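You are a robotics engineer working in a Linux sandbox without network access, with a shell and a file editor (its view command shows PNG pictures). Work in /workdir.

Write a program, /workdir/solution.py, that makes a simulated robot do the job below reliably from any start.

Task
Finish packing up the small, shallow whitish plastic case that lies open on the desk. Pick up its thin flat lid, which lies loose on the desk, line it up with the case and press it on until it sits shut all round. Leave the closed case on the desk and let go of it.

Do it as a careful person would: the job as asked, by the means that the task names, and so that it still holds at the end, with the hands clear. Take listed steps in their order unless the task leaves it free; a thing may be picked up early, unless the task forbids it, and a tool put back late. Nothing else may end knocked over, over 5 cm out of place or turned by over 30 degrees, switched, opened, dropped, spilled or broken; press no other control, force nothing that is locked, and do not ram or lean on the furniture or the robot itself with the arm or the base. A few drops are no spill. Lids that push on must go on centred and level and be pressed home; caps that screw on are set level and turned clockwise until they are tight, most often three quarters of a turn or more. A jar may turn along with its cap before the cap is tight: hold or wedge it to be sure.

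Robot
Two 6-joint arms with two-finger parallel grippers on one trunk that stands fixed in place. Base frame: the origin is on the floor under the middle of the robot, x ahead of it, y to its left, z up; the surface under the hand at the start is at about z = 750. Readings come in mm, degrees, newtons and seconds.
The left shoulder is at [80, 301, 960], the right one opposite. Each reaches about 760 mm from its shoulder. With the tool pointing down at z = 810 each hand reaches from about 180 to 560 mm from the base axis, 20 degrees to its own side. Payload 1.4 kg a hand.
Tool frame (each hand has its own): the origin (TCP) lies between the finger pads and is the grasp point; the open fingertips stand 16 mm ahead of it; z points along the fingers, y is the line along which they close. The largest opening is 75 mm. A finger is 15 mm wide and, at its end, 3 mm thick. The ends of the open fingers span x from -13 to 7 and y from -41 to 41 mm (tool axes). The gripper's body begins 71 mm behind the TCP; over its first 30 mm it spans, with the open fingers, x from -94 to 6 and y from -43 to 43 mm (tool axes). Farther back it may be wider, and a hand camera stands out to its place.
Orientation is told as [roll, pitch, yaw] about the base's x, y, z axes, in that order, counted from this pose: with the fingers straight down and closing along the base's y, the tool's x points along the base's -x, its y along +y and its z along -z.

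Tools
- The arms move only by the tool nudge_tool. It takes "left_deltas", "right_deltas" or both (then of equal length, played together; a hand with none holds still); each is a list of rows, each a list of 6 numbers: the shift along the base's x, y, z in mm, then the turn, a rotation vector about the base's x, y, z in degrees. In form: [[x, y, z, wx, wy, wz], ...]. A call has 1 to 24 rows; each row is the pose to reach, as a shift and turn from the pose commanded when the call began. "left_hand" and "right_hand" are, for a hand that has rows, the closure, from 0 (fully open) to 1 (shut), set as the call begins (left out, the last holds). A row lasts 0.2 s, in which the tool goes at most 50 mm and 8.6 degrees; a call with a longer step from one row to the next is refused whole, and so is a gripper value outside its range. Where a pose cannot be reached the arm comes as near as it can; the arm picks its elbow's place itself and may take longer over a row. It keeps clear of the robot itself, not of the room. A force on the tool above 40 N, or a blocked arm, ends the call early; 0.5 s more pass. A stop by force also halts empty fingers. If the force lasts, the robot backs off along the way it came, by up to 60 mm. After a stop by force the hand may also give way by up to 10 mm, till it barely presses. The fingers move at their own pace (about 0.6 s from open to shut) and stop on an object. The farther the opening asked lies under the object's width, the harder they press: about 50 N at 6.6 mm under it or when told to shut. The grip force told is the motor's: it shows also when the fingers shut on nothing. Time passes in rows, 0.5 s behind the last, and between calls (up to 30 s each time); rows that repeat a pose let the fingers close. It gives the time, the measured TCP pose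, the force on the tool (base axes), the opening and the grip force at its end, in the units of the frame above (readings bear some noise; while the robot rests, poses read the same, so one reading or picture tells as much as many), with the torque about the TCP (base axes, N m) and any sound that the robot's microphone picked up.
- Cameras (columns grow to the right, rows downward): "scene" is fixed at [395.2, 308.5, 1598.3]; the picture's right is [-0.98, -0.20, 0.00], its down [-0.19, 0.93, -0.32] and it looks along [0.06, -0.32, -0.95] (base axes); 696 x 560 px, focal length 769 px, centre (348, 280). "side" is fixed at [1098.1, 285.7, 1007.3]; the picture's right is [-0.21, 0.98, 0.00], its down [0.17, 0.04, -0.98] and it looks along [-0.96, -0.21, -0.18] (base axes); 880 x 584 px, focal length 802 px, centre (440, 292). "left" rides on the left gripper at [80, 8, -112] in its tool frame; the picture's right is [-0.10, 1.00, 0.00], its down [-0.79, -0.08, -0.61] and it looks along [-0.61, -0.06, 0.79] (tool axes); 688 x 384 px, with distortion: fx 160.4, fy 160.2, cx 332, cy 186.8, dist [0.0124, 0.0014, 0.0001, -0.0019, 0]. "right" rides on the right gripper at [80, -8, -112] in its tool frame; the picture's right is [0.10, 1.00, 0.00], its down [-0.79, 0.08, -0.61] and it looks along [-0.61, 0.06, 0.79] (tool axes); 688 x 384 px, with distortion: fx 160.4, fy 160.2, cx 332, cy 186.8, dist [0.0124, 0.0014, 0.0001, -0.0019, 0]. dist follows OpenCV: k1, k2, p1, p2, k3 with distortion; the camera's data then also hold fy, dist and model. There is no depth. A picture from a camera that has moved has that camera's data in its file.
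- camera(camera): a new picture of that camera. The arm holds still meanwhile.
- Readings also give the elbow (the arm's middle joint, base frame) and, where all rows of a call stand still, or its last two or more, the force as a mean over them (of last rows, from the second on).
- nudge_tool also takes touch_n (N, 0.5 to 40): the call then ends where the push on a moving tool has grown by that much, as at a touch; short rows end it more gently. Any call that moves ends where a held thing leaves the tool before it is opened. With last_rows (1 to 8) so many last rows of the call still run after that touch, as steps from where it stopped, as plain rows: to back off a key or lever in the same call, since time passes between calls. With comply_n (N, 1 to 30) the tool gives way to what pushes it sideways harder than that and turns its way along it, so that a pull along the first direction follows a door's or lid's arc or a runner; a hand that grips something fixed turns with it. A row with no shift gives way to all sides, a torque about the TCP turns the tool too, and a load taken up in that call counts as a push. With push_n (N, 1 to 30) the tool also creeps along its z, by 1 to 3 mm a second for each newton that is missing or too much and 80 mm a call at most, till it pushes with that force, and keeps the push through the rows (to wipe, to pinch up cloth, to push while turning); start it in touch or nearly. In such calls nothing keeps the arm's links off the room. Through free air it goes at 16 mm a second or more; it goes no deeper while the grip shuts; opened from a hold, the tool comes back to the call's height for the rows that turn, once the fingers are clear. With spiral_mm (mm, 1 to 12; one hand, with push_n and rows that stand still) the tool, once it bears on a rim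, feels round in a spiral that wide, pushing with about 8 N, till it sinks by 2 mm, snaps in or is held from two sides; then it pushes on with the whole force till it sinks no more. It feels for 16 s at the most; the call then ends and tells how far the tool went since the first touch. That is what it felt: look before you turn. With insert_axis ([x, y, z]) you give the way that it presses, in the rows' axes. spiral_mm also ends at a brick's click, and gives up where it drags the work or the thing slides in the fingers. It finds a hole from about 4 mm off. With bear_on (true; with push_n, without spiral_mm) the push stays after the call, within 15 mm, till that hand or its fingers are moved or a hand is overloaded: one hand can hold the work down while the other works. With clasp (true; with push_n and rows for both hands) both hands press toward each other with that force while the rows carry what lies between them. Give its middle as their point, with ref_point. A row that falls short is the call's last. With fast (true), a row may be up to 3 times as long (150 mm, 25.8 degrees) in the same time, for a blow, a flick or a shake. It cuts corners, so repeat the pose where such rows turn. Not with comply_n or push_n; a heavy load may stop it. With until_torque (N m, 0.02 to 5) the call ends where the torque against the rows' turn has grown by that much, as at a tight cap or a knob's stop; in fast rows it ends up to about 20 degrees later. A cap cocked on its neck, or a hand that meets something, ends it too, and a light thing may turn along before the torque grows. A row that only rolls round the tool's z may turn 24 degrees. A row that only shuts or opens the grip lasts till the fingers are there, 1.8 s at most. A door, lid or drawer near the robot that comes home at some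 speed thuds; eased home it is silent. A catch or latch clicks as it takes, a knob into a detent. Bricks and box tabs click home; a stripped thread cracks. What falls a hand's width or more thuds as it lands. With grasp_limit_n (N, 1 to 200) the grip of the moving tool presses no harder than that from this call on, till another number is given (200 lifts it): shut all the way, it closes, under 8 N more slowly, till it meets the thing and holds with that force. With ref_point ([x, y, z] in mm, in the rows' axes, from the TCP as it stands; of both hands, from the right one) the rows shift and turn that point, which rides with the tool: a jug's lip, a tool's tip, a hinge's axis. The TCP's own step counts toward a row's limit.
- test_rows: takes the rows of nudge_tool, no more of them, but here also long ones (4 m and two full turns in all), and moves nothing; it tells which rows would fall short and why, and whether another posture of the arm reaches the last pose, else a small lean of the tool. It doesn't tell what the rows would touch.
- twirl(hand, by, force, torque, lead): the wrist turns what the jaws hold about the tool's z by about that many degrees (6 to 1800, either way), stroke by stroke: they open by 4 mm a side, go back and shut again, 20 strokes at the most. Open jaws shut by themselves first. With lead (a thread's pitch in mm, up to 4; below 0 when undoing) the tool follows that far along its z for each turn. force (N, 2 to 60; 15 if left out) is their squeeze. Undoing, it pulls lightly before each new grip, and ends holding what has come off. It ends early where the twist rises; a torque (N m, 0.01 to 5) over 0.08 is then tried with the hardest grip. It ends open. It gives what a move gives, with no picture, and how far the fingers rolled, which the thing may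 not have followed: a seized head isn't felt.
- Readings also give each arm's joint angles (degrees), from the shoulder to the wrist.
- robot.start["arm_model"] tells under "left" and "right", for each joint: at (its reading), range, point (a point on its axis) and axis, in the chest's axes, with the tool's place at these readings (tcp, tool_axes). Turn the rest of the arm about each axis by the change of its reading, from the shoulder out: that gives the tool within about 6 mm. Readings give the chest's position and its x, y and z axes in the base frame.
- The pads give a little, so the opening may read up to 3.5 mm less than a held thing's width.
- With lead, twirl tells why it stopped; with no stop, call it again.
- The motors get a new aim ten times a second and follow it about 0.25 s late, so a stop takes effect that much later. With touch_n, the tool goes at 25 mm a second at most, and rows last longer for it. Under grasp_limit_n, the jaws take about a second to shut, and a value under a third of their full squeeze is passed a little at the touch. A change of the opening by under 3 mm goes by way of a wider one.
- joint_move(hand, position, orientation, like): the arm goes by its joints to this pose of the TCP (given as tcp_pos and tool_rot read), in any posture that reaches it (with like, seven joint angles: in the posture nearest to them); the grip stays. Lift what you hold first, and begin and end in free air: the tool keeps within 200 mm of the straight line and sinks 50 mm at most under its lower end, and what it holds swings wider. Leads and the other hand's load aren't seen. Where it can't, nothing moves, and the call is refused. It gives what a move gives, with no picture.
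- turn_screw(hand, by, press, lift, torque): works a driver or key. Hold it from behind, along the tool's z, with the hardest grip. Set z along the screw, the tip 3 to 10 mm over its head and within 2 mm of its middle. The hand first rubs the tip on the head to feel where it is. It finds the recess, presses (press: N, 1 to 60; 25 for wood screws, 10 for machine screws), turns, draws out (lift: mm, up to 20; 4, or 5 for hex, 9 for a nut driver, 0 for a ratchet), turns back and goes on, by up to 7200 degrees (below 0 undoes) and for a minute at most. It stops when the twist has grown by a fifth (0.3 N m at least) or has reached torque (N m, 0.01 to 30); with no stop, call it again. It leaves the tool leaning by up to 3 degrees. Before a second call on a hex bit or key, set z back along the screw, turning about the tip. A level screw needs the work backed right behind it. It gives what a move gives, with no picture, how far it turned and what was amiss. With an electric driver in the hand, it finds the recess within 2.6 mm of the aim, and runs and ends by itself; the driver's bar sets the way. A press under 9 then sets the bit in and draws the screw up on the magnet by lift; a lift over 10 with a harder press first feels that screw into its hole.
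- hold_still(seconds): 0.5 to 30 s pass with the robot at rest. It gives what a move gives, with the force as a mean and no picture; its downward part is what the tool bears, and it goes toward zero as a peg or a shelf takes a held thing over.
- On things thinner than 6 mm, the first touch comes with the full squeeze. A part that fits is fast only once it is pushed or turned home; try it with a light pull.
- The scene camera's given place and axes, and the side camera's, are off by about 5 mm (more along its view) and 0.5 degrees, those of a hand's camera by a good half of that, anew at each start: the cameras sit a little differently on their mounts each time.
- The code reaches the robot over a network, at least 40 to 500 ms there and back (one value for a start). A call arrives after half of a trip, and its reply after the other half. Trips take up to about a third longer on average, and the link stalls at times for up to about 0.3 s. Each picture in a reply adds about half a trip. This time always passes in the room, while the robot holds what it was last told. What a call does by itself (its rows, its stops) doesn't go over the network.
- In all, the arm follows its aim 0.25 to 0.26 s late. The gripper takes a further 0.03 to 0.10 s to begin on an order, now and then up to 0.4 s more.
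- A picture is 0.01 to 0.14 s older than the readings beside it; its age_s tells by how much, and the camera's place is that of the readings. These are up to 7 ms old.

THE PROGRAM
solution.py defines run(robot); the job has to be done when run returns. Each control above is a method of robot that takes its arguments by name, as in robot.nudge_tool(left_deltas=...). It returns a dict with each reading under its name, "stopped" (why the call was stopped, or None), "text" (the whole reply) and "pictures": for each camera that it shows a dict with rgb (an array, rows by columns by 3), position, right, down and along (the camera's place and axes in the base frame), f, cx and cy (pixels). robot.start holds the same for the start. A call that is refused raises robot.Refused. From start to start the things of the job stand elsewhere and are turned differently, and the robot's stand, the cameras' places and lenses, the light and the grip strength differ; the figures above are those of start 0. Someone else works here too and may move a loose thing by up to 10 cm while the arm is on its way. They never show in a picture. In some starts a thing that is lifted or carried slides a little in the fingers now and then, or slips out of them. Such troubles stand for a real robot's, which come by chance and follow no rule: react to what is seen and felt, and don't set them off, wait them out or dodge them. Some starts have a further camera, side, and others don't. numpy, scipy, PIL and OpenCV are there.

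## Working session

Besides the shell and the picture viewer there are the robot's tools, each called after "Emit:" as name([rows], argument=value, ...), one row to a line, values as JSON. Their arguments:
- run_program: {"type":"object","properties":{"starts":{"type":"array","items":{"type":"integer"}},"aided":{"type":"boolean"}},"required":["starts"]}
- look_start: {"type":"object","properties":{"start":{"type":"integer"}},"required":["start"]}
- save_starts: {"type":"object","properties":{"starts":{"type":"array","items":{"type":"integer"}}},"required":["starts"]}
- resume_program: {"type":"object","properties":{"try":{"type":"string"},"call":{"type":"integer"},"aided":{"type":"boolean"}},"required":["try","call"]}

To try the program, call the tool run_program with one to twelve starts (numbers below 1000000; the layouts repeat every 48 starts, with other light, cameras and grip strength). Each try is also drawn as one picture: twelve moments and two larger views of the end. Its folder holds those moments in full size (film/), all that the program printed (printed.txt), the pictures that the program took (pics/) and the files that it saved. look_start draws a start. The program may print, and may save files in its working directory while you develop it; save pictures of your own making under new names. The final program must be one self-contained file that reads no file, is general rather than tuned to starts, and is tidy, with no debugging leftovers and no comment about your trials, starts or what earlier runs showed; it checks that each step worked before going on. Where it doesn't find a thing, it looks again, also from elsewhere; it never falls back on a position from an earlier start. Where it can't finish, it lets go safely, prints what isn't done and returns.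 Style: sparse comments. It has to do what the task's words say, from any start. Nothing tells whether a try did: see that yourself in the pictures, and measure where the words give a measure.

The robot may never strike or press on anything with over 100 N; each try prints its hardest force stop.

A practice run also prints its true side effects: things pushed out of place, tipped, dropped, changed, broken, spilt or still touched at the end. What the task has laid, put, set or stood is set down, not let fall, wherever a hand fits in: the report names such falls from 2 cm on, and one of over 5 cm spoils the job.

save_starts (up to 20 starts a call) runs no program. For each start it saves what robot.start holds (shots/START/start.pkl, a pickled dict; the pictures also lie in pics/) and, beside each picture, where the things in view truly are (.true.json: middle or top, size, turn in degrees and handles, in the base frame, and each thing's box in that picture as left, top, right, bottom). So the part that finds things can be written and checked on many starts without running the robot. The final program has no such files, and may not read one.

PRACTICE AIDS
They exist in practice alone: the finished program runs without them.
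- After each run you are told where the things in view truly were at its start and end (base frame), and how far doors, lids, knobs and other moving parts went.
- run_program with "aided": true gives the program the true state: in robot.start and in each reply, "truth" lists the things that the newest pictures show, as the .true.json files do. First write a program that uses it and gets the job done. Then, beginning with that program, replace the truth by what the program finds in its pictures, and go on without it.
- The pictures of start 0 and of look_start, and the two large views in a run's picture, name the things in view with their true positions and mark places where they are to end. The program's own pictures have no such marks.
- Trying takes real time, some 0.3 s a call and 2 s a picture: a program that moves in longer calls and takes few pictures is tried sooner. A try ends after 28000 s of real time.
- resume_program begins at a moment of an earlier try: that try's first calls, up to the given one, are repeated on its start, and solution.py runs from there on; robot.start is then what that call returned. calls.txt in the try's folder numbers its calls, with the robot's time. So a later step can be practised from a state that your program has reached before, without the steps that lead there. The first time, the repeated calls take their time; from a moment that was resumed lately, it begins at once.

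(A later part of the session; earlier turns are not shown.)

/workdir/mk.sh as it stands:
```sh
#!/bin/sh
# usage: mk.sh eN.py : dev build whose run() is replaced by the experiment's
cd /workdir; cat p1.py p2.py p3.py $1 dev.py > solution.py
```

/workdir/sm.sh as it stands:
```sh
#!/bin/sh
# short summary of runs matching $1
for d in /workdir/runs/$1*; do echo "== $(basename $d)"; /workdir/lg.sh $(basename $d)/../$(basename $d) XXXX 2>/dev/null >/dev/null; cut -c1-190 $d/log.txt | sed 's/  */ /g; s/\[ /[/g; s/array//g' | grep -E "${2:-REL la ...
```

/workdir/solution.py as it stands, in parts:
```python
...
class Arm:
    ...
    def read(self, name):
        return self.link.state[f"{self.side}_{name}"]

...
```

```bash
cd /workdir && cat p3.py
```

```text
# ---------------------------------------------------------------- planning

# quarter: quarter turns from the thing's length to the way the hand faces; ahead: fingertips past its middle
Grip = namedtuple("Grip", "arm quarter tilt ahead")
Load = namedtuple("Load", "shape origin grip held")
LID_TILTS = np.arange(6.0, 27, 2)
CARRY_TILTS = np.arange(6.0, 46, 3)
STEEPEST = 48.0
FARTHEST_CARRY = 262.0
CARRY_HEIGHT = 42.0
DRAG_LENGTH = 75.0
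# tilt, roll and how far past the thing's middle the fingertips come down
DRAG_LEANS = [(44, 0, 6), (49, 0, 6), (52, 30, 6), (56, 45, 6), (56, 45, 0), (60, 65, 0), (62, 90, 0), (66, 90, -8)]
SEARCH_POINTS = [(450, 0), (600, 0), (600, 18), (600, 36), (450, 42), (450, 21)]  # from a shoulder: distance, azimuth
CAMERA = np.array([80.0, 0.0, -112.0]) - TIP


def facing(thing, quarter):
    return thing @ pose(w=vec(0, 0, 90 * quarter))


def holding(thing, grip):
    return facing(thing, grip.quarter) @ pose(vec(grip.ahead, 0, 0)) @ aim(0, grip.tilt)


def handier(thing, grip):
    """The thing's pose or the one half a turn from it, whichever suits the grip."""
    return min((thing, facing(thing, 2)), key=lambda T: grip.arm.askew(holding(T, grip)))


def thickness(shape, grip):
    return shape.length if grip.quarter % 2 else shape.width


def approach_opening(shape, grip):
    return min(WIDEST, thickness(shape, grip) + 22)


def can_grip(thing, grip, margin):
    hand = holding(thing, grip)
    return grip.arm.reaches(raised(hand, -8), margin) & grip.arm.reaches(raised(hand, 60), margin / 2)


def can_seat(case, grip, margin):
    return grip.arm.reaches(holding(case, grip._replace(ahead=8)), margin, 70)


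def refit(thing, grip, goal):
    """The grip, leaning further if the thing or its goal turns out to lie farther off."""
    every = grip._replace(tilt=np.minimum(grip.tilt + np.arange(11), STEEPEST))
    reaching = can_grip(thing, every, 5)
    if not reaching.any():
        raise Setback("the planned grip does not reach")
    serving = reaching & can_seat(goal, every, 12) & (every.tilt <= grip.tilt + 6)
    return grip._replace(tilt=every.tilt[(serving if serving.any() else reaching).argmax()])


def strain(arm, hand):
    askew = arm.askew(hand)
    return 0.08 * askew + 1.5 * np.maximum(0, askew - 70)


def crowding(desk, shape, thing, grip):
    """Grows where the low parts of the hand would come near other things."""
    y = approach_opening(shape, grip) / 2
    probes = np.array([[0, y, 0], [0, -y, 0], [0, y + 5, -30], [0, -y - 5, -30], CAMERA])
    points = apply(raised(holding(thing, grip), -shape.height), probes)
    lacking = np.maximum(0, [12, 12, 16, 16, 32] - desk.distance(points, [shape], False))
    return (lacking * np.clip((DESK + 62 - points[..., 2]) / 18, 0, 2)).sum(-1)


def grips(arms, desk, shape, thing, tilts, margin):
    """Every way to take the thing, each with its cost."""
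    found = []
    for arm in arms:
        for quarter in range(4):
            ahead = -np.clip(tilts - 36, 0, 12) * (0.5 if quarter % 2 else 1)
            every = Grip(arm, quarter, tilts, ahead)
            costs = tilts + strain(arm, holding(thing, every)) + crowding(desk, shape, thing, every)
            costs += 15 * (shape == LID and quarter % 2)
            found += [(costs[i], Grip(arm, quarter, tilts[i], ahead[i]))
                      for i in np.flatnonzero(can_grip(thing, every, margin))]
    return sorted(found, key=lambda f: f[0])


def direct_grip(desk, lid_grips, case, margin):
    """The best grip on the lid that also serves to seat it where the case stands, with its cost."""
    options = []
    for cost, grip in lid_grips if desk.distance(place(case), desk.things, True) > 40 else ():
        for flip in (0, 2):
            there = grip._replace(quarter=grip.quarter + flip)
            if can_seat(case, there, margin):
                options.append((cost + strain(grip.arm, holding(case, there)), grip))
    return min(options, key=lambda o: o[0], default=(np.inf, None))


def best_move(desk, shape, carry_grips, users, anchors, slack):
    """The grip and the free spot with which to bring a thing where one of the users' grips works well."""
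    thing = desk.things[shape]
    other = desk.things[LID if shape == CASE else CASE]
    spots = lying(shape, *grid(np.arange(300, 700, 15), np.arange(-300, 320, 15)).T, 0)
    room = desk.distance(place(spots), desk.things, True)
    farthest = np.max([apart(spots, anchor) for anchor in anchors], 0)
    keep = (room > 50 - slack / 2) & (apart(spots, other) > 85 - slack) & (farthest < FARTHEST_CARRY + slack)
    spots, room, farthest = spots[keep], room[keep], farthest[keep]
    if not len(spots):
        return None
    way = place(thing) + np.linspace(0, 1, 12)[:, None, None] * (place(spots) - place(thing))
    base = (0.03 * apart(spots, thing) + 0.04 * apart(spots, other) + 0.2 * np.maximum(0, 75 - room)
            + 0.2 * np.maximum(0, farthest - FARTHEST_CARRY + 40)
            + 0.5 * np.maximum(0, 40 - desk.distance(way, [shape], False)).mean(0))
    skews = np.arange(-40.0, 41, 20)[:, None]
    options = []
    for use_cost, user in users:
        goals = spots @ pose(w=vec(0, 0, user.arm.bearing(spots) + skews - 90 * user.quarter))
        useful = can_seat(goals, user, 25 - slack / 2)
        useful &= apart(goals, thing) + np.abs(wrap(heading(goals) - heading(thing), 180)) > 20
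        goals, costs = goals[useful], (use_cost + base + 0.08 * np.abs(skews))[useful]
        for carry_cost, grip in carry_grips if len(goals) else ():
            for goal in (goals, facing(goals, 2)):
                total = (costs + 0.7 * carry_cost + 0.03 * np.abs(wrap(heading(goal) - heading(thing)))
                         + 0.6 * strain(grip.arm, holding(goal, grip)) + crowding(desk, shape, goal, grip))
                total[~can_grip(goal, grip, 15)] = np.inf
                options.append((total.min(), grip, goal[total.argmin()]))
    cost, grip, goal = min(options, key=lambda o: o[0], default=(np.inf, None, None))
    log("  cost", shape.name, round(cost, 1))  #D
    return None if np.isinf(cost) else (grip, goal)


def leanest(options, each):
    """The cheapest few options for each arm and quarter."""
    counts = {}
    for option in options:
        counts.setdefault(option[1][:2], []).append(option)
    return [option for group in counts.values() for option in group[:4 * each:4]]


# ---------------------------------------------------------------- finding things with a hand's camera

def things_near(view, about):
    found = {}
    for height in (0, -8, 8):
        things = view.things(raised(flat(LID, about), height), 135)
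        found = {**{shape: flat(shape, T) for shape, T in things.items()}, **found}
    return found


def sight(arm, view, shape, guess, radius):
    """The pose of a thing that lies on the desk near the guess, or None."""
    frames = [moved(guess, np.r_[UP * z, arm.hand[:3, 1] * t]) for z, t in grid([-9, 0, 9], [-4, 0, 4])]
    rough = view.sweeps(shape, frames, radius)
    fits = [view.fit(shape, T, [15, 15, 12, 3, 3, 8], flat(shape, T)) for T in (guess, rough[0][1], rough[1][1])]
    seen, quality = max(fits, key=lambda f: f[1] - 0.01 * slope(f[0]))
    log("  sight", shape.name, "rough", round(rough[0][0], 2), "q", round(quality, 2), place(seen), turn(seen))  #D
    clear = quality > (0.55 if rough[0][0] > 0.55 else 0.7)
    return seen if clear and slope(seen) < 9 and abs(place(seen)[2] - place(guess)[2]) < 25 else None


def sight_on_pile(view, guess):
    """The pose of a lid that rests on the case or leans against it, or None."""
    leans = [(0, 0, 0), (20, 0, 0), (-20, 0, 0), (0, 12, 0), (0, -12, 0)]
    rough = view.sweeps(LID, [guess @ pose(UP * z, lean) for z in (-8, 0, 8, 16) for lean in leans], 25)
    seen, quality = max((view.fit(LID, T, [15, 15, 12, 6, 6, 8]) for _, T in rough[:3]), key=lambda f: f[1])
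    log("  sight pile", round(quality, 2), place(seen), turn(seen))  #D
    return seen if quality > 0.7 and slope(seen) < 35 else None


# ---------------------------------------------------------------- the job

class Job:
    def __init__(self, robot):
        self.link = Link(robot)
        self.arms = [Arm(self.link, side) for side in ("left", "right")]
        self.load = None
        self.lost = None
        self.origins = {}
        self.moves = 0
        self.margin = 15.0

    def survey(self):
        for arm in self.arms:
            arm.park()
        view = View(self.link.call("camera", camera="scene")["pictures"]["scene"])
        things = view.things(lying(LID, 560, 50, 0), 330)
        log("survey", {s.name: np.r_[place(T), heading(T)] for s, T in things.items()})  #D
        return view, things

    def search(self, things):
        """Looks over the desk with the hands' cameras for what the scene picture does not show."""
        for arm, inward in zip(self.arms, (-1, 1)):
            for distance, azimuth in SEARCH_POINTS:
                if len(things) < 2:
                    above = pose([*arm.pivots[0, :2], DESK + 100], UP * inward * azimuth) @ pose([distance, 0, 0])
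                    arm.travel(above @ aim(0, 20 if distance < 550 else 35))
                    things = {**things_near(arm.view(), above), **things}
            arm.park()
        log("search", {s.name: np.r_[place(T), heading(T)] for s, T in things.items()})  #D
        return things

    def locate(self, arm, view, shape, guess):
        seen = sight(arm, view, shape, guess, 30)
        if seen is None:
            rough = things_near(view, guess).get(shape)
            if rough is not None:
                rough = facing(rough, 2 * round(wrap(heading(guess) - heading(rough)) / 180))
                seen = sight(arm, view, shape, flat(shape, rough), 15)
        return None if seen is None else arm.learn(shape, seen)

    def hover(self, arm, shape, thing, goal, heights, opening, piled=False):
        """Comes down over a thing in steps, looking before each. goal gives the hand's pose from the thing's."""
        expected = thing
        arm.travel(raised(goal(thing), heights[-1]), opening=opening)
        level, misses = 2, 0
        for _ in range(12):
            seen = sight_on_pile(arm.view(), thing) if piled else self.locate(arm, arm.view(), shape, thing)
            if seen is None and misses < 2:
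                level, misses = 2 if level == 1 else 1, misses + 1
                arm.guide(raised(goal(thing), heights[level]), pace=12)
                continue
            if seen is None or apart(seen, expected) > 40:
                raise Setback(f"the {shape.name} is not where it was")
            thing = seen
            off = between(arm.hand, goal(thing))
            miss = np.hypot(*off[:2]) + abs(off[5])
            log("  off", off, "level", level)  #D
            if level == 0 and miss < 7:
                return thing
            if miss < 25:
                level = max(0, level - 1)
            arm.guide(raised(goal(thing), heights[level]), pace=12)
        raise Setback(f"the hand does not settle over the {shape.name}")

    def pick(self, shape, thing, grip, goal):
        """Takes the thing from the desk. Returns its goal as the hand's camera has it."""
        arm, expected = grip.arm, thing

        def shifted(T):
            return pose(place(T) - place(expected)) @ goal

        heights = [14, 32, 60] if grip.tilt < 32 else [30, 50, 80]
        thing = self.hover(arm, shape, thing, lambda T: holding(T, refit(T, grip, shifted(T))), heights,
                           approach_opening(shape, grip))
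        grip = refit(thing, grip, shifted(thing))
        height = arm.touch_down(raised(holding(thing, grip), -shape.height))
        log("  down", between(holding(thing, grip), arm.hand), "tilt", grip.tilt)  #D
        if height > 9:
            raise Setback(f"the fingers did not get down beside the {shape.name}")
        self.grasp(shape, thing, grip, thing)
        return shifted(thing)

    def grasp(self, shape, thing, grip, origin):
        arm = grip.arm
        arm.set_fingers(0, grasp_limit_n=15 if shape.wall else 25)
        self.load = Load(shape, origin, grip, np.linalg.inv(arm.hand) @ thing)
        self.check_grip()
        self.carry(raised(arm.hand, DESK + CARRY_HEIGHT - place(thing)[2]), pace=8)

    def regrip(self, lid):
        """Takes a lid that has slipped onto the case just as it was held before, without bearing on the rim."""
        _, origin, grip, held = self.lost

        def goal(T):
            return T @ np.linalg.inv(held)

        lid = self.hover(grip.arm, LID, handier(lid, grip), goal, [22, 42, 72], approach_opening(LID, grip), True)
        grip.arm.guide(goal(lid), pace=4)
        log("  down", between(goal(lid), grip.arm.hand))  #D
        self.grasp(LID, lid, grip, origin)
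        return flat(CASE, lid)

    def drag(self, shape, thing):
        """Draws a thing that no grip reaches nearer, with the shut fingertips on its floor or top."""
        arm = min(self.arms, key=lambda a: apart(thing, pose(a.pivots[0])))

        leans = list(DRAG_LEANS)

        def goal(T):
            while leans:
                tilt, roll, ahead = leans[0]
                hand = arm.outward(pose(place(T)) @ aim(arm.bearing(T), tilt, roll), ahead)
                if arm.reaches(hand, 3):
                    return hand
                leans.pop(0)
            raise Setback(f"the {shape.name} is out of reach")

        thing = self.hover(arm, shape, thing, goal, [25, 45, 70], 0)
        floor = raised(goal(thing), shape.wall - shape.height if shape.wall else 0)
        height = arm.touch_down(floor)
        log("  down", between(floor, arm.hand), "lean", leans[0])  #D
        dbg_side(self)  #D
        if height < shape.height + 4:
            arm.guide(arm.outward(raised(arm.hand, -2), -DRAG_LENGTH), pace=5)
            dbg_side(self)  #D
        arm.guide(raised(arm.hand, 40))

    def check_grip(self):
        shape, _, grip, _ = self.load
        if not -4 < grip.arm.read("opening") - thickness(shape, grip) < (12 if shape.wall else 1.5):
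            raise Setback(f"the {shape.name} is not properly in the fingers")

    def carry(self, *targets, pace=12):
        self.load.grip.arm.guide(*targets, pace=pace)
        self.check_grip()

    def release(self):
        shape, _, grip, _ = self.load
        grip.arm.set_fingers(approach_opening(shape, grip))
        self.load = None
        grip.arm.guide(raised(grip.arm.hand, 40))

    def set_down(self, goal):
        shape, _, grip, _ = self.load
        hand = raised(holding(goal, grip), -shape.height)
        self.carry(raised(hand, CARRY_HEIGHT - shape.height))
        self.carry(raised(hand, 12), pace=8)
        grip.arm.touch_down(hand)
        self.release()

    def lid_in_hand(self, view, held, firm=False):
        """The lid's pose in the hand, seen anew since it may slide there."""
        hand = self.load.grip.arm.hand
        before = hand @ held
        frames = [moved(before, np.r_[UP * z, hand[:3, 1] * t]) for z, t in grid([-4, 0, 4], range(-20, 21, 5))]
        _, rough = view.sweeps(LID, frames, 14, [0])[0]
        seen, quality = view.fit(LID, before, [0.3] * 6 if firm else [2, 2, 0.8, 1, 1, 1.5])
        other, other_quality = view.fit(LID, rough, [2, 2, 2, 1.5, 1.5, 1.5])
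        if other_quality > quality + 0.15:
            seen, quality = other, other_quality
        log("  held q", round(quality, 2), round(other_quality, 2), between(before, seen))  #D
        if quality < 0.4:
            raise Setback("the lid does not show clearly in the fingers")
        return np.linalg.inv(hand) @ seen

    def covers(self, held):
        """Outlines of the lid and of the fingers, which hide the case."""
        arm = self.load.grip.arm
        y = arm.read("opening") / 2
        fingers = [vec([0, 0, 0, 0, -30], [y, y + 4, y + 22, y, y], [2, 2, -55, -55, -20]) * [1, s, 1] for s in (1, -1)]
        return [apply(arm.hand @ held, corners(LID))] + [apply(arm.hand, finger) for finger in fingers]

    def lead_in(self, held, case, side, ahead):
        """Brings the lid level onto the rim, from one side and looking on the way.

        Returns the lid's pose in the hand, the case's pose, and whether the lid was set down."""
        grip = self.load.grip
        arm = grip.arm

        def hand_for(aside, gap, outward=0):
            lid = facing(case, grip.quarter) @ pose([ahead, side * aside, LID.height + gap])
            return arm.outward(facing(lid, -grip.quarter) @ np.linalg.inv(held), outward)

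        clear, before = thickness(CASE, grip) + 24, case
        for aside in (clear, clear + 30, -clear - 15, None):
            if aside is None:
                raise Setback("the case is not where it was")
            outward = next((d for d in (0, -10, -20) if arm.reaches(hand_for(aside * 1.1, 26, d), 8)), None)
            if outward is not None:
                self.carry(hand_for(aside * 1.1, 26, outward), hand_for(aside, 26, outward))
                view = arm.view()
                held = self.lid_in_hand(view, held)
                seen = self.locate(arm, view, CASE, case)
                if seen is not None:
                    case, side = seen, side * np.sign(aside)
                    break
        if not arm.reaches(hand_for(0, 0), 4):
            raise Setback("the case is out of reach for this grip on the lid")
        if apart(case, before) > 15:
            return held, case, False
        spread = [1.5, 1] if grip.quarter % 2 else [1, 1.5]
        for aside, gap, outward, least in ((20, 18, 6, 0.45), (3, 12, 7, 0.25)):
            self.carry(hand_for(aside, gap, outward), pace=8)
            view = arm.view()
            held = self.lid_in_hand(view, held, firm=True)
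            seen, quality = view.fit(CASE, case, [*spread, 0.3, 0.3, 0.3, 0.7], covers=self.covers(held),
                                     reaches=(4, 2, 1))
            log("  case q", round(quality, 2), between(case, seen))  #D
            if quality < least:
                return held, case, False
            if quality > 0.45:
                case = seen
            dbg_rel(self, "hover", facing(case, grip.quarter), facing(arm.hand @ held, grip.quarter))  #D
        arm.guide(hand_for(0, 4), pace=4)
        dbg_rel(self, "low", facing(case, grip.quarter), facing(arm.hand @ held, grip.quarter), True)  #D
        arm.guide(hand_for(0, -4), pace=4, push=2)
        dbg_rel(self, "land", facing(case, grip.quarter), facing(arm.hand @ held, grip.quarter), True)  #D
        return held, case, True

    def press(self, arm):
        touching = arm.reading
        for force in (8, 14, 20):
            arm.push_down(touching, force)
            if self.link.snapped:
                break
        log("SNAP", self.link.snapped, force)  #D
        arm.push_down(touching, 2)

    def close(self, case):
        _, origin, grip, held = self.load
        arm = grip.arm
        side = np.sign(place(np.linalg.inv(facing(case, grip.quarter)) @ origin)[1]) or 1
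        ahead = 0.0
        for _ in range(10):
            held, case, landed = self.lead_in(held, case, side, ahead)
            if landed:
                gap = place(arm.hand @ held)[2] - place(case)[2] - LID.height
                self.press(arm)
                dbg_rel(self, "after", facing(case, grip.quarter), facing(arm.hand @ held, grip.quarter), True)  #D
                if self.link.snapped:
                    return self.release()
                ahead = np.clip(-0.75 * (gap + 1.8), -2, 2)
                log("  ahead", round(ahead, 1))  #D
            self.carry(raised(arm.hand, max(0, place(case)[2] + 30 - place(arm.hand @ held)[2])), pace=8)
        raise Setback("the lid did not snap in")

    def bring(self, desk, shape, users, margin, slack):
        """Moves a thing to where one of the users' grips can work with it. Tells whether there was a way."""
        thing = desk.things[shape]
        carry_grips = grips(self.arms, desk, shape, thing, CARRY_TILTS, margin)
        if not carry_grips:
            log("drag", shape.name)  #D
            self.drag(shape, thing)
            return True
        anchors = [thing, self.origins[LID], self.origins[shape]]
        plan = best_move(desk, shape, leanest(carry_grips, 1), users, anchors, slack)
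        if plan:
            log("relocate", shape.name, plan[0].arm.side, np.array(plan[0][1:]), place(plan[1]), heading(plan[1]))  #D
            self.set_down(self.pick(shape, thing, *plan))
            self.moves += 1
        return bool(plan)

    def step(self, view, things):
        """Closes the case if one arm reaches both parts well; else moves one of them to that end."""
        if len(things) < 2 and not (self.lost and LID in things):
            things = self.search(things)
        if self.lost and LID in things and apart(things[LID], things.get(CASE, things[LID])) < 36:
            log("regrip")  #D
            return self.close(self.regrip(things[LID]))
        if len(things) < 2:
            raise Setback("the lid or the case is not in sight")
        desk = DeskMap(view, things)
        lid, case = things[LID], things[CASE]
        self.origins = {**things, **self.origins}
        near = apart(case, self.origins[LID]) < FARTHEST_CARRY + 18
        for margin, slack in ((self.margin, 0), (10, 16)):
            lid_grips = grips(self.arms, desk, LID, lid, LID_TILTS, margin)
            cost, grip = direct_grip(desk, lid_grips, case, margin)
            handy = near and cost < 30 + 18 * self.moves
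            if not handy and self.bring(desk, CASE, leanest(lid_grips, 3), margin, slack):
                return
            if grip and (near or slack):
                log("direct", grip.arm.side, np.array(grip[1:]), round(cost))  #D
                return self.close(self.pick(LID, lid, grip, handier(case, grip)))
        usual = [(tilt + 15 * quarter, Grip(arm, quarter, tilt, 0))
                 for arm in self.arms for quarter in (0, 1) for tilt in (10, 17, 24)]
        seating = [(cost, grip) for cost, grip in usual if near and direct_grip(desk, [(0, grip)], case, 20)[1]]
        for shape, users in ((LID, seating), (CASE, usual), (LID, usual)):
            if users and any(self.bring(desk, shape, users, 10, slack) for slack in (0, 16)):
                return
        raise Setback("there is no place to work at")

    def put_back(self):
        """Lays what the hand still holds where it was, and opens the hand."""
        if self.load is None:
            return
        shape, origin, grip, _ = self.load
        self.lost = None
        try:
            self.carry(raised(grip.arm.hand, max(0, DESK + 30 - place(grip.arm.hand)[2])), pace=8)
            self.set_down(origin)
        except Setback:
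            if self.load:
                self.lost = self.load if shape == LID else None
                self.release()


def run(robot):
    job = Job(robot)
    for rounds_left in range(14, -1, -1):
        try:
            job.put_back()
            view, things = job.survey()
            if job.link.snapped and CASE not in things:
                print("The case is shut.")
                return
            job.link.snapped = False
            if rounds_left:
                job.step(view, things)
        except Setback as setback:
            print(f"Setback: {setback}.")
            log("SETBACK", setback)  #D
            job.margin = min(job.margin + 5, 30)
    print("Not done: the lid is not pressed onto the case.")
```

```bash
cd /workdir && cat dev.py e16.py end.py lg.sh ov.py && ./mk.sh e16.py && python3 -c "import ast;ast.parse(open('solution.py').read())" && ls runs | tail -5
```

```text
import pickle as _pk
np.set_printoptions(precision=1, suppress=True, linewidth=200)
_LF = open("log.txt", "w"); _PICS = []
def log(*a): print(*a, file=_LF, flush=True)
def dbg_call(name, arguments, state):
    if name == "camera":
        _PICS.append((len(_PICS), arguments["camera"], {k: v for k, v in state.items() if k != "text"})); log(f"   [pic {len(_PICS)-1} {arguments['camera']} t{state['time']}]")
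    extra = [l for l in state["text"].split("\n") if name != "camera" and (not l.startswith(("left_", "right_", "time", "chest", "stops so")) and "allow a turn" not in l)]
    if extra: log("   !!", extra)
_MOV = []
def dbg_arm(a):
    _MOV.append((a.side, a.link.state['time'], a.inverse(a.command)[0], a.inverse(a.reading)[0], a.read('joint angles')))
    log(f"   {a.side[0]} t{a.link.state['time']}", place(a.hand), "lag", between(a.command, a.reading), "Fz", a.read("force")[2], "op", a.read("opening"))
def dbg_rel(job, tag, case, lid, look=False):
    rel = np.linalg.inv(case) @ lid; s = ""
    if "truth" in job.link.robot.start:
        if look: job.load.grip.arm.view()
        t = {x["name"]: x for x in job.link.state.get("truth", [])}
        l, c = t.get("plastic case lid"), t.get("small plastic case")
        if l and c: s = f"TRUE {case[:3,:3].T @ (np.array(l['centre']) - c['centre']) - UP * 8.5} yaw {wrap(l['yaw'] - c['yaw'], 180):.0f} tilt {l['tilt']} case {np.array(c['centre'], int)}"
    log("  REL", tag, place(rel) - UP * 5, turn(rel), s)
def dbg_side(job):
    cam = "side" if "side" in job.link.robot.start["pictures"] else "scene"
    job.link.call("camera", camera=cam)
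    log("  TRUTH", [(x["centre"], x["yaw"], x["tilt"]) for x in job.link.state.get("truth", []) if "case" in x["name"]])
_run = run
def run(robot):
    try: _run(robot)
    finally: _pk.dump(_PICS, open("pics.pkl", "wb")); _pk.dump(_MOV, open("mov.pkl", "wb"))


_Job = Job
class Job(_Job):
    drops = 0
    blind = True

    def survey(self):
        view, things = _Job.survey(self)
        if self.blind and np.random.default_rng().random() < 0.0:
            things.pop(CASE, None); log("BLIND")
        self.blind = False
        return view, things

    def lead_in(self, held, case, side, ahead):
        self.ctx = (held, case)
        return _Job.lead_in(self, held, case, side, ahead)

    def covers(self, held):
        if self.drops >= 3:
            return _Job.covers(self, held)
        self.drops += 1
        rng = np.random.default_rng()
        grip = self.load.grip
        arm = grip.arm
        a = rng.uniform(-20, 25)
        d = rng.normal(0, 4)
        now = facing(arm.hand @ held, grip.quarter)
        side = np.sign((np.linalg.inv(facing(self.ctx[1], grip.quarter)) @ now)[1, 3])
        arm.guide(pose(now[:3, :3] @ [d, side * a, 0]) @ moved(arm.hand, [0, 0, 0, 0, 0, rng.normal(0, 8)]))
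        log("DROP", round(20 + a), round(d))
        arm.set_fingers(approach_opening(LID, grip))
        arm.set_fingers(0)
        arm.view()
        log("  TRUTH", [(x["centre"], x["yaw"], x["tilt"]) for x in self.link.state.get("truth", []) if "case" in x["name"]])
        raise Setback("dropped")
import pickle,glob,sys
for d in sorted(glob.glob(f'runs/{sys.argv[1]}*')):
    P=pickle.load(open(d+'/pics.pkl','rb'))
    t={x['name']:x for x in P[-1][2].get('truth',[])}
    print(d,P[-1][1],[(t[k]['centre'],t[k]['yaw'],t[k]['tilt']) for k in('small plastic case','plastic case lid') if k in t])
#!/bin/sh
# usage: lg.sh RUN [grep -v pattern]
cut -c1-190 /workdir/runs/$1*/log.txt | sed 's/  */ /g; s/\[ /[/g' | grep -Ev "${2:-XXXX}"
# usage: ov.py "[('run',idx)]" : crops of hand pictures round the case (true place), enlarged
import pickle,sys,cv2,glob,numpy as np
from mont import mont
from sol import *
ims=[];lab=[]
for r,i in eval(sys.argv[1]):
    _,cam,st=pickle.load(open(f'runs/{r}/pics.pkl','rb'))[i]
    p=st['pictures'][cam];im=p['rgb'][...,::-1]
    t={x['name']:x for x in st['truth']}
    u,v=View(p).project(np.array(t[sys.argv[2] if len(sys.argv)>2 else 'small plastic case']['centre'])).astype(int)
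    R=70 if cam!='scene' else 50
    u=np.clip(u,R,im.shape[1]-R);v=np.clip(v,R,im.shape[0]-R)
    ims.append(im[v-R:v+R,u-R:u+R]);lab.append(f'{r[-3:]}:{i}')
cv2.imwrite('v/c.png',mont(ims,3,420,lab))
027_start25
027_start28
027_start33
027_start37
027_start59
```

Emit:
run_program(starts=[59,37,25,28,21], aided=true)

```text
start 59: the program ran to its end; ended at 448 s after 222 calls; force stops 0; side effects: card box was pushed out of place; picture: runs/028_start59/film.png
truly, at the start (base frame, mm): small plastic case middle [547.0, -62.0, 756.0], turned 45.0 degrees; plastic case lid middle [474.0, -49.0, 752.0], turned -135.0 degrees; pen middle [573.0, -219.0, 755.0], turned -65.0 degrees; stubby screwdriver middle [629.0, -148.0, 766.0], turned -25.0 degrees; right control key middle [709.0, -276.0, 775.0], slid to -0.0 (shut 0.0, open 4.0); computer mouse middle [651.0, -396.0, 769.0], turned -129.0 degrees; menu key middle [723.0, -258.0, 775.0], slid to -0.0 (shut 0.0, open 4.0); function key middle [738.0, -239.0, 775.0], slid to -0.0 (shut 0.0, open 4.0); right shift key middle [732.0, -277.0, 776.0], slid to -0.0 (shut 0.0, open 4.0); right alt key middle [752.0, -220.0, 775.0], slid to -0.0 (shut 0.0, open 4.0); cereal bowl middle [530.0, -544.0, 784.0], turned -135.0 degrees; slash key middle [754.0, -249.0, 775.0], slid to -0.0 (shut 0.0, open 4.0); enter key middle [744.0, -292.0, 776.0], slid to -0.0 (shut 0.0, open 4.0)
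truly, at the end (base frame, mm): small plastic case middle [584.0, -117.0, 756.0], turned 27.0 degrees; kitchen scale middle [283.0, -594.0, 759.0], turned -135.0 degrees; kitchen scale tare button middle [183.0, -572.0, 769.0], slid to -0.0 (shut 0.0, open 2.0); cereal bowl middle [530.0, -544.0, 784.0], turned -135.0 degrees; dock power button middle [489.0, -645.0, 802.0], slid to -0.0 (shut 0.0, open 2.0); dock copy button middle [433.0, -701.0, 802.0], slid to -0.0 (shut 0.0, open 2.0); drive dock middle [481.0, -693.0, 776.0], turned -135.0 degrees; computer mouse middle [651.0, -396.0, 769.0], turned -129.0 degrees; pen middle [573.0, -219.0, 755.0], turned -65.0 degrees
truly, parts that move: right control key slides from 0 (shut) to 4 (open) mm: -0 at the start, -0 to -0 on the way, -0 at the end; menu key slides from 0 (shut) to 4 (open) mm: -0 at the start, -0 to -0 on the way, -0 at the end; function key slides from 0 (shut) to 4 (open) mm: -0 at the start, -0 to -0 on the way, -0 at the end; right shift key slides from 0 (shut) to 4 (open) mm: -0 at the start, -0 to -0 on the way, -0 at the end; right alt key slides from 0 (shut) to 4 (open) mm: -0 at the start, -0 to -0 on the way, -0 at the end; slash key slides from 0 (shut) to 4 (open) mm: -0 at the start, -0 to -0 on the way, -0 at the end; enter key slides from 0 (shut) to 4 (open) mm: -0 at the start, -0 to -0 on the way, -0 at the end; kitchen scale tare button slides from 0 (shut) to 2 (open) mm: -0 at the start, -0 to -0 on the way, -0 at the end
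Setback: dropped.
Setback: the lid is not properly in the fingers.
Setback: the lid is not properly in the fingers.
Setback: the lid is not properly in the fingers.
Setback: the lid is not properly in the fingers.
Setback: the lid is not properly in the fingers.
Setback: the lid is not properly in the fingers.
Setback: the lid is not properly in the fingers.
Setback: the lid is not properly in the fingers.
Setback: the lid is not properly in the fingers.
Setback: the lid is not properly in the fingers.
Setback: the lid is not properly in the fingers.
Setback: the lid is not properly in the fingers.
Setback: the lid is not properly in the fingers.
Not done: the lid is not pressed onto the case.

start 37: the program ran to its end; ended at 423 s after 186 calls; force stops 0; side effects: none; picture: runs/028_start37/film.png
truly, at the start (base frame, mm): small plastic case middle [532.0, -14.0, 756.0], turned 168.0 degrees; plastic case lid middle [438.0, -85.0, 752.0], turned -135.0 degrees; pen middle [537.0, -255.0, 755.0], turned -65.0 degrees; stubby screwdriver middle [594.0, -184.0, 766.0], turned -25.0 degrees
truly, at the end (base frame, mm): small plastic case middle [516.0, 70.0, 756.0], turned 102.0 degrees; kitchen scale middle [247.0, -629.0, 759.0], turned -135.0 degrees; kitchen scale tare button middle [148.0, -607.0, 769.0], slid to -0.0 (shut 0.0, open 2.0); cereal bowl middle [495.0, -580.0, 784.0], turned -135.0 degrees; dock copy button middle [397.0, -737.0, 802.0], slid to -0.0 (shut 0.0, open 2.0); drive dock middle [445.0, -728.0, 776.0], turned -135.0 degrees; pen middle [537.0, -255.0, 755.0], turned -65.0 degrees; computer mouse middle [615.0, -431.0, 769.0], turned -129.0 degrees; stubby screwdriver middle [594.0, -184.0, 766.0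], turned -25.0 degrees
truly, parts that move: kitchen scale tare button slides from 0 (shut) to 2 (open) mm: -0 at the start, -0 to -0 on the way, -0 at the end; dock power button slides from 0 (shut) to 2 (open) mm: -0 at the start, -0 to -0 on the way, -0 at the end; dock copy button slides from 0 (shut) to 2 (open) mm: -0 at the start, -0 to -0 on the way, -0 at the end; right control key slides from 0 (shut) to 4 (open) mm: -0 at the start, -0 to -0 on the way, -0 at the end; space key slides from 0 (shut) to 4 (open) mm: -0 at the start, -0 to -0 on the way, -0 at the end; left alt key slides from 0 (shut) to 4 (open) mm: -0 at the start, -0 to -0 on the way, -0 at the end; menu key slides from 0 (shut) to 4 (open) mm: -0 at the start, -0 to -0 on the way, -0 at the end; function key slides from 0 (shut) to 4 (open) mm: -0 at the start, -0 to -0 on the way, -0 at the end
Setback: dropped.
Setback: the lid is not properly in the fingers.
Setback: the lid is not properly in the fingers.
Setback: the lid is not properly in the fingers.
Setback: the lid is not properly in the fingers.
Setback: dropped.
Setback: dropped.
Setback: the lid is not properly in the fingers.
Setback: the right arm does not reach.
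Setback: the right arm does not reach.
Setback: the right arm does not reach.
Setback: the right arm does not reach.
Setback: the right arm does not reach.
Not done: the lid is not pressed onto the case.

start 25: the program ran to its end; ended at 904 s after 467 calls; force stops 0; side effects: none; picture: runs/028_start25/film.png
truly, at the start (base frame, mm): small plastic case middle [513.0, 47.0, 756.0], turned 156.0 degrees; plastic case lid middle [474.0, -49.0, 752.0], turned -135.0 degrees; pen middle [573.0, -219.0, 755.0], turned -65.0 degrees; stubby screwdriver middle [629.0, -148.0, 766.0], turned -25.0 degrees
truly, at the end (base frame, mm): small plastic case middle [391.0, -29.0, 756.0], turned -154.0 degrees; kitchen scale middle [283.0, -594.0, 759.0], turned -135.0 degrees; kitchen scale tare button middle [183.0, -572.0, 769.0], slid to -0.0 (shut 0.0, open 2.0); cereal bowl middle [530.0, -544.0, 784.0], turned -135.0 degrees; drive dock middle [481.0, -693.0, 776.0], turned -135.0 degrees; computer mouse middle [651.0, -396.0, 769.0], turned -129.0 degrees; pen middle [573.0, -219.0, 755.0], turned -65.0 degrees
truly, parts that move: kitchen scale tare button slides from 0 (shut) to 2 (open) mm: -0 at the start, -0 to -0 on the way, -0 at the end; dock power button slides from 0 (shut) to 2 (open) mm: -0 at the start, -0 to -0 on the way, -0 at the end; dock copy button slides from 0 (shut) to 2 (open) mm: -0 at the start, -0 to -0 on the way, -0 at the end; space key slides from 0 (shut) to 4 (open) mm: -0 at the start, -0 to -0 on the way, -0 at the end; right alt key slides from 0 (shut) to 4 (open) mm: -0 at the start, -0 to -0 on the way, -0 at the end; left alt key slides from 0 (shut) to 4 (open) mm: -0 at the start,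 -0 to -0 on the way, -0 at the end; function key slides from 0 (shut) to 4 (open) mm: -0 at the start, -0 to -0 on the way, -0 at the end; system key slides from 0 (shut) to 4 (open) mm: -0 at the start, -0 to -0 on the way, -0 at the end
Setback: the case is not where it was.
Setback: dropped.
Setback: dropped.
Setback: the lid is not properly in the fingers.
Setback: dropped.
Setback: nudge_tool was refused: row 5 steps farther than a row can; nothing moved.
Setback: nudge_tool was refused: row 5 steps farther than a row can; nothing moved.
Setback: the case is not where it was.
Setback: nudge_tool was refused: row 5 steps farther than a row can; nothing moved.
Setback: nudge_tool was refused: row 5 steps farther than a row can; nothing moved.
Setback: the lid or the case is not in sight.
Setback: nudge_tool was refused: row 5 steps farther than a row can; nothing moved.
Setback: the lid or the case is not in sight.
Not done: the lid is not pressed onto the case.

start 28: the program ran to its end; ended at 398 s after 218 calls; force stops 0; side effects: none; picture: runs/028_start28/film.png
truly, at the start (base frame, mm): small plastic case middle [547.0, 91.0, 756.0], turned 152.0 degrees; plastic case lid middle [509.0, -85.0, 752.0], turned -135.0 degrees; pen middle [608.0, -255.0, 755.0], turned -65.0 degrees; stubby screwdriver middle [665.0, -184.0, 766.0], turned -25.0 degrees; right control key middle [744.0, -312.0, 775.0], slid to -0.0 (shut 0.0, open 4.0); menu key middle [759.0, -293.0, 775.0], slid to -0.0 (shut 0.0, open 4.0)
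truly, at the end (base frame, mm): small plastic case middle [422.0, -38.0, 756.0], turned -177.0 degrees; kitchen scale tare button middle [218.0, -607.0, 769.0], slid to -0.0 (shut 0.0, open 2.0); kitchen scale middle [318.0, -629.0, 759.0], turned -135.0 degrees; cereal bowl middle [566.0, -580.0, 784.0], turned -135.0 degrees; drive dock middle [516.0, -728.0, 776.0], turned -135.0 degrees; pen middle [608.0, -255.0, 755.0], turned -65.0 degrees
truly, parts that move: right control key slides from 0 (shut) to 4 (open) mm: -0 at the start, -0 to -0 on the way, -0 at the end; menu key slides from 0 (shut) to 4 (open) mm: -0 at the start, -0 to -0 on the way, -0 at the end; dock power button slides from 0 (shut) to 2 (open) mm: -0 at the start, -0 to -0 on the way, -0 at the end; space key slides from 0 (shut) to 4 (open) mm: -0 at the start, -0 to -0 on the way, -0 at the end; left control key slides from 0 (shut) to 4 (open) mm: -0 at the start, -0 to -0 on the way, -0 at the end; right alt key slides from 0 (shut) to 4 (open) mm: -0 at the start, -0 to -0 on the way, -0 at the end; function key slides from 0 (shut) to 4 (open) mm: -0 at the start, -0 to -0 on the way, -0 at the end; slash key slides from 0 (shut) to 4 (open) mm: -0 at the start, -0 to -0 on the way, -0 at the end
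Setback: dropped.
Setback: dropped.
Setback: the lid is not properly in the fingers.
Setback: the lid is not properly in the fingers.
Setback: the lid is not properly in the fingers.
Setback: the lid is not properly in the fingers.
Setback: the lid is not properly in the fingers.
Setback: the lid is not properly in the fingers.
Setback: dropped.
The case is shut.

start 21: the program ran to its end; ended at 298 s after 146 calls; force stops 0; side effects: none; picture: runs/028_start21/film.png
truly, at the start (base frame, mm): small plastic case middle [605.0, 269.0, 756.0], turned 8.0 degrees; plastic case lid middle [474.0, 21.0, 752.0], turned -135.0 degrees; pen middle [573.0, -148.0, 755.0], turned -65.0 degrees; stubby screwdriver middle [629.0, -78.0, 766.0], turned -25.0 degrees; right control key middle [709.0, -205.0, 775.0], slid to -0.0 (shut 0.0, open 4.0); menu key middle [723.0, -187.0, 775.0], slid to -0.0 (shut 0.0, open 4.0)
truly, at the end (base frame, mm): small plastic case middle [499.0, 148.0, 756.0], turned 75.0 degrees; kitchen scale middle [283.0, -523.0, 759.0], turned -135.0 degrees; kitchen scale tare button middle [183.0, -501.0, 769.0], slid to -0.0 (shut 0.0, open 2.0); dock copy button middle [433.0, -631.0, 802.0], slid to -0.0 (shut 0.0, open 2.0); cereal bowl middle [530.0, -474.0, 784.0], turned -135.0 degrees; drive dock middle [481.0, -622.0, 776.0], turned -135.0 degrees; plastic case lid middle [499.0, 148.0, 763.0], turned -104.0 degrees; computer mouse middle [651.0, -325.0, 769.0], turned -129.0 degrees
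truly, parts that move: right control key slides from 0 (shut) to 4 (open) mm: -0 at the start, -0 to -0 on the way, -0 at the end; menu key slides from 0 (shut) to 4 (open) mm: -0 at the start, -0 to -0 on the way, -0 at the end; dock copy button slides from 0 (shut) to 2 (open) mm: -0 at the start, -0 to -0 on the way, -0 at the end; dock power button slides from 0 (shut) to 2 (open) mm: -0 at the start, -0 to -0 on the way, -0 at the end; left control key slides from 0 (shut) to 4 (open) mm: -0 at the start, -0 to -0 on the way, -0 at the end; system key slides from 0 (shut) to 4 (open) mm: -0 at the start, -0 to -0 on the way, -0 at the end; left alt key slides from 0 (shut) to 4 (open) mm: -0 at the start, -0 to -0 on the way, -0 at the end; left shift key slides from 0 (shut) to 4 (open) mm: -0 at the start, -0 to -0 on the way, -0 at the end
Setback: dropped.
Setback: dropped.
Setback: dropped.
The case is shut.
```

```bash
cd /workdir && ./sm.sh 028_start59 'DROP|TRUTH|regrip|sight pile|down|SETBACK|survey|search|direct|relocate' | head -70; ./sm.sh 028_start37 'DROP|TRUTH|regrip|sight pile|down|SETBACK|survey|search|direct|relocate' | head -80
```

```text
== 028_start59
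survey {'lid': ([479.4, -46.2, 755. , 45. ]), 'case': ([552.9, -57.5, 762. , 45. ])}
direct right [0. 22. -0.] 25
 down [-0.3 -0.2 -5.1 0.2 0.1 -0.2] tilt 22.0
DROP 22 -3
 TRUTH [([547.0, -62.0, 756.0], 45.0, 0), ([523.0, -42.0, 759.0], -135.0, 27)]
SETBACK dropped
survey {'lid': ([531.7, -37.7, 755. , 45. ])}
regrip
 sight pile 1.0 [523.1 -35.1 760.6] [-24.4 -9.3 43.1]
 sight pile 1.0 [521.7 -32.7 763.1] [-25. -10.8 42.3]
 sight pile 0.9 [520.8 -32.8 763.8] [-25.1 -10.5 42.5]
 down [0.8 -0.7 7.9 -0.1 -0.1 0.1]
SETBACK the lid is not properly in the fingers
survey {'lid': ([537.4, -44.8, 755. , 45. ])}
regrip
 sight pile 0.98 [529.3 -42.9 760.7] [-24.9 -9.3 40.6]
 sight pile 0.98 [528.3 -40.8 763.4] [-25.7 -10.2 40.5]
 sight pile 0.95 [527.9 -40.5 763.5] [-25.9 -10.4 40.2]
 down [-0.9 0.2 9.5 -0.3 -0.1 0.1]
SETBACK the lid is not properly in the fingers
survey {'lid': ([547.3, -56.1, 755. , 45. ])}
regrip
 sight pile 1.0 [538.9 -54.8 760.1] [-20.5 -6.9 40.5]
 sight pile 0.98 [538.3 -52.3 762.1] [-21.2 -8.3 40.1]
 sight pile 0.98 [538.4 -51.2 761.2] [-20.7 -8.7 40.3]
 down [-0.4 0.6 8.4 -0.2 0.2 0.2]
SETBACK the lid is not properly in the fingers
survey {'lid': ([552.2, -59.6, 755. , 45. ])}
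regrip
 sight pile 1.0 [543.7 -57.3 758.8] [-19.8 -7. 39.9]
 sight pile 1.0 [542.9 -55.6 761.8] [-20.5 -8.3 39.6]
 sight pile 1.0 [542.4 -55.1 761.8] [-20.5 -8.4 39.6]
 down [0.4 1.2 5.5 -0.1 0.1 -0.2]
SETBACK the lid is not properly in the fingers
survey {'lid': ([556.4, -64. , 755. , 40. ])}
regrip
 sight pile 1.0 [548.8 -61.8 758.4] [-19.2 -7.4 38.8]
 sight pile 1.0 [547.7 -59.8 762. ] [-20.7 -8.3 38.8]
 sight pile 1.0 [547.2 -59.3 761.3] [-20.8 -8.2 38.8]
 down [-0.1 0.3 6.6 -0.1 -0.1 0. ]
SETBACK the lid is not properly in the fingers
survey {'lid': ([559.6, -67.8, 755. , 40. ])}
regrip
 sight pile 1.0 [552. -65.1 758.8] [-20.1 -7.2 37.9]
 sight pile 1.0 [551.2 -63.5 761.4] [-20.3 -7.9 37.8]
 sight pile 1.0 [550.5 -63.2 761.7] [-20.7 -8.2 37.7]
 down [-0. 0.5 6.1 -0.1 0.1 -0. ]
SETBACK the lid is not properly in the fingers
survey {'lid': ([560.9, -69.3, 755. , 40. ])}
regrip
 sight pile 0.98 [552.9 -67.2 759.5] [-20.6 -6.6 37.4]
 sight pile 1.0 [552. -64.5 762. ] [-20.6 -7.6 37.2]
 sight pile 1.0 [551.6 -64.2 761.5] [-21.2 -8.1 36.8]
 down [-0.5 0.4 6.1 0.4 0. 0. ]
SETBACK the lid is not properly in the fingers
survey {'lid': ([563.5, -72.4, 755. , 40. ])}
regrip
 sight pile 1.0 [555.7 -70.2 759.6] [-20.7 -6.5 36.7]
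 sight pile 1.0 [554.6 -67.5 761.7] [-21.3 -7.9 36.4]
 sight pile 0.97 [554.3 -67.1 761.7] [-21. -7.9 36.3]
 down [-0.3 -1.3 6.8 0. 0. -0.1]
SETBACK the lid is not properly in the fingers
survey {'lid': ([566.1, -75.5, 755. , 40. ])}
regrip
 sight pile 1.0 [556.4 -72.6 760.6] [-21.7 -6.3 35.7]
 sight pile 0.98 [556.8 -70.2 761.5] [-21.4 -7.8 35.3]
 sight pile 0.98 [556.8 -69.7 761.3] [-21.2 -8. 35. ]
 down [-0.9 -0.6 8.4 -0.3 0.1 0.1]
SETBACK the lid is not properly in the fingers
== 028_start37
survey {'lid': ([436.3, -89.3, 755. , 45. ]), 'case': ([527.6, -18.4, 762. , 170. ])}
direct right [0. 22. -0.] 27
 down [-0.3 -1.1 -1.5 -0.2 0.6 0. ] tilt 27.0
DROP 26 7
 TRUTH [([532.0, -14.0, 756.0], 168.0, 0), ([529.0, -48.0, 757.0], 168.0, 20)]
SETBACK dropped
survey {'lid': ([527.8, -52. , 755. , 170. ])}
regrip
 sight pile 0.75 [523.8 -51.6 763.2] [19.6 -1.4 -7.2]
 sight pile 1.0 [528.9 -49.9 756.3] [19.7 -4.2 -8. ]
 sight pile 1.0 [527.6 -47.9 754.8] [18.7 -4.4 -8. ]
 down [-4.1 -3.1 8.4 -0.5 0.6 -0.3]
SETBACK the lid is not properly in the fingers
survey {'lid': ([534.8, -32.3, 755. , 165. ])}
regrip
 sight pile 0.82 [531. -30.5 762.1] [21.4 -2.6 -10. ]
 sight pile 1.0 [536.8 -29.3 756.1] [21.8 -5.3 -10.3]
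 sight pile 1.0 [534.7 -27. 754.7] [20.7 -5.3 -10.3]
 down [-0.3 -1. 6.8 -0.2 0. 0. ]
SETBACK the lid is not properly in the fingers
survey {'lid': ([536.6, -29.7, 755. , 165. ])}
regrip
 sight pile 0.81 [533.1 -29.7 761.5] [22.2 -2.9 -9.7]
 sight pile 0.97 [537.9 -27.5 755.9] [22.6 -5. -10. ]
 sight pile 1.0 [535.8 -25.2 755.1] [21.1 -5.3 -10.2]
 down [0.4 -0.4 4.2 -0. -0.1 -0.2]
SETBACK the lid is not properly in the fingers
survey {'lid': ([537.1, -27.7, 755. , 165. ])}
regrip
 sight pile 0.82 [534.1 -28.2 762. ] [21.7 -2.5 -9.4]
 sight pile 0.97 [539. -25.5 755.6] [21.1 -5.1 -9.4]
 sight pile 1.0 [537.2 -23.6 755.2] [21. -5.3 -9.5]
 down [-1. -0.2 2.5 0.1 0.3 -0.1]
SETBACK the lid is not properly in the fingers
survey {'lid': ([539.1, -24.1, 755. , 165. ])}
regrip
 sight pile 0.82 [535.6 -23.8 761.2] [21.9 -2.7 -7.7]
 sight pile 1.0 [541. -21.6 755.9] [20.9 -5. -8.4]
 sight pile 0.98 [538.9 -19.5 755.1] [21.6 -5.2 -8.4]
 down [-0.8 0.1 4. -0.3 0.2 0.3]
DROP 39 0
 TRUTH [([539.0, 13.0, 756.0], 168.0, 0), ([533.0, -26.0, 752.0], 174.0, 0)]
SETBACK dropped
survey {'lid': ([528.9, -30.6, 755. , 175. ]), 'case': ([534.3, 7.8, 762. , 170. ])}
relocate case right [3. 30. -0.] [480. 45. 762.] 129.40735266804373
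 down [-0.7 -0.2 -8.5 0. 0.2 -0.1] tilt 30.0
survey {'lid': ([528.3, -31.7, 755. , 170. ]), 'case': ([489.9, 47.3, 762. , 125. ])}
direct right [3. 26. -0.] 45
 down [-0. 0. -0.9 -0. 0.2 -0.4] tilt 26.0
DROP 21 -6
 TRUTH [([492.0, 53.0, 756.0], 125.0, 0), ([500.0, 34.0, 765.0], 111.0, 0)]
SETBACK dropped
survey {'lid': ([500.1, 30.3, 755. , 110. ])}
regrip
 sight pile 1.0 [502. 31.5 767.7] [-0.1 -0.7 115. ]
 sight pile 1.0 [503.4 30.5 767.5] [-0.2 -1.4 114.5]
 sight pile 0.93 [503.5 30.3 767.3] [-0.6 -1.3 114.6]
 down [0.6 1.6 1.6 0.2 -0. -0. ]
SETBACK the lid is not properly in the fingers
survey {'lid': ([521. , 60.3, 755. , 105. ])}
regrip
SETBACK the right arm does not reach
survey {'lid': ([521. , 60.3, 755. , 105. ])}
regrip
SETBACK the right arm does not reach
survey {'lid': ([521. , 60.3, 755. , 105. ])}
regrip
SETBACK the right arm does not reach
survey {'lid': ([521. , 60.3, 755. , 105. ])}
regrip
SETBACK the right arm does not reach
survey {'lid': ([521. , 60.3, 755. , 105. ])}
regrip
SETBACK the right arm does not reach
survey {'lid': ([521. , 60.3, 755. , 105. ])}
```

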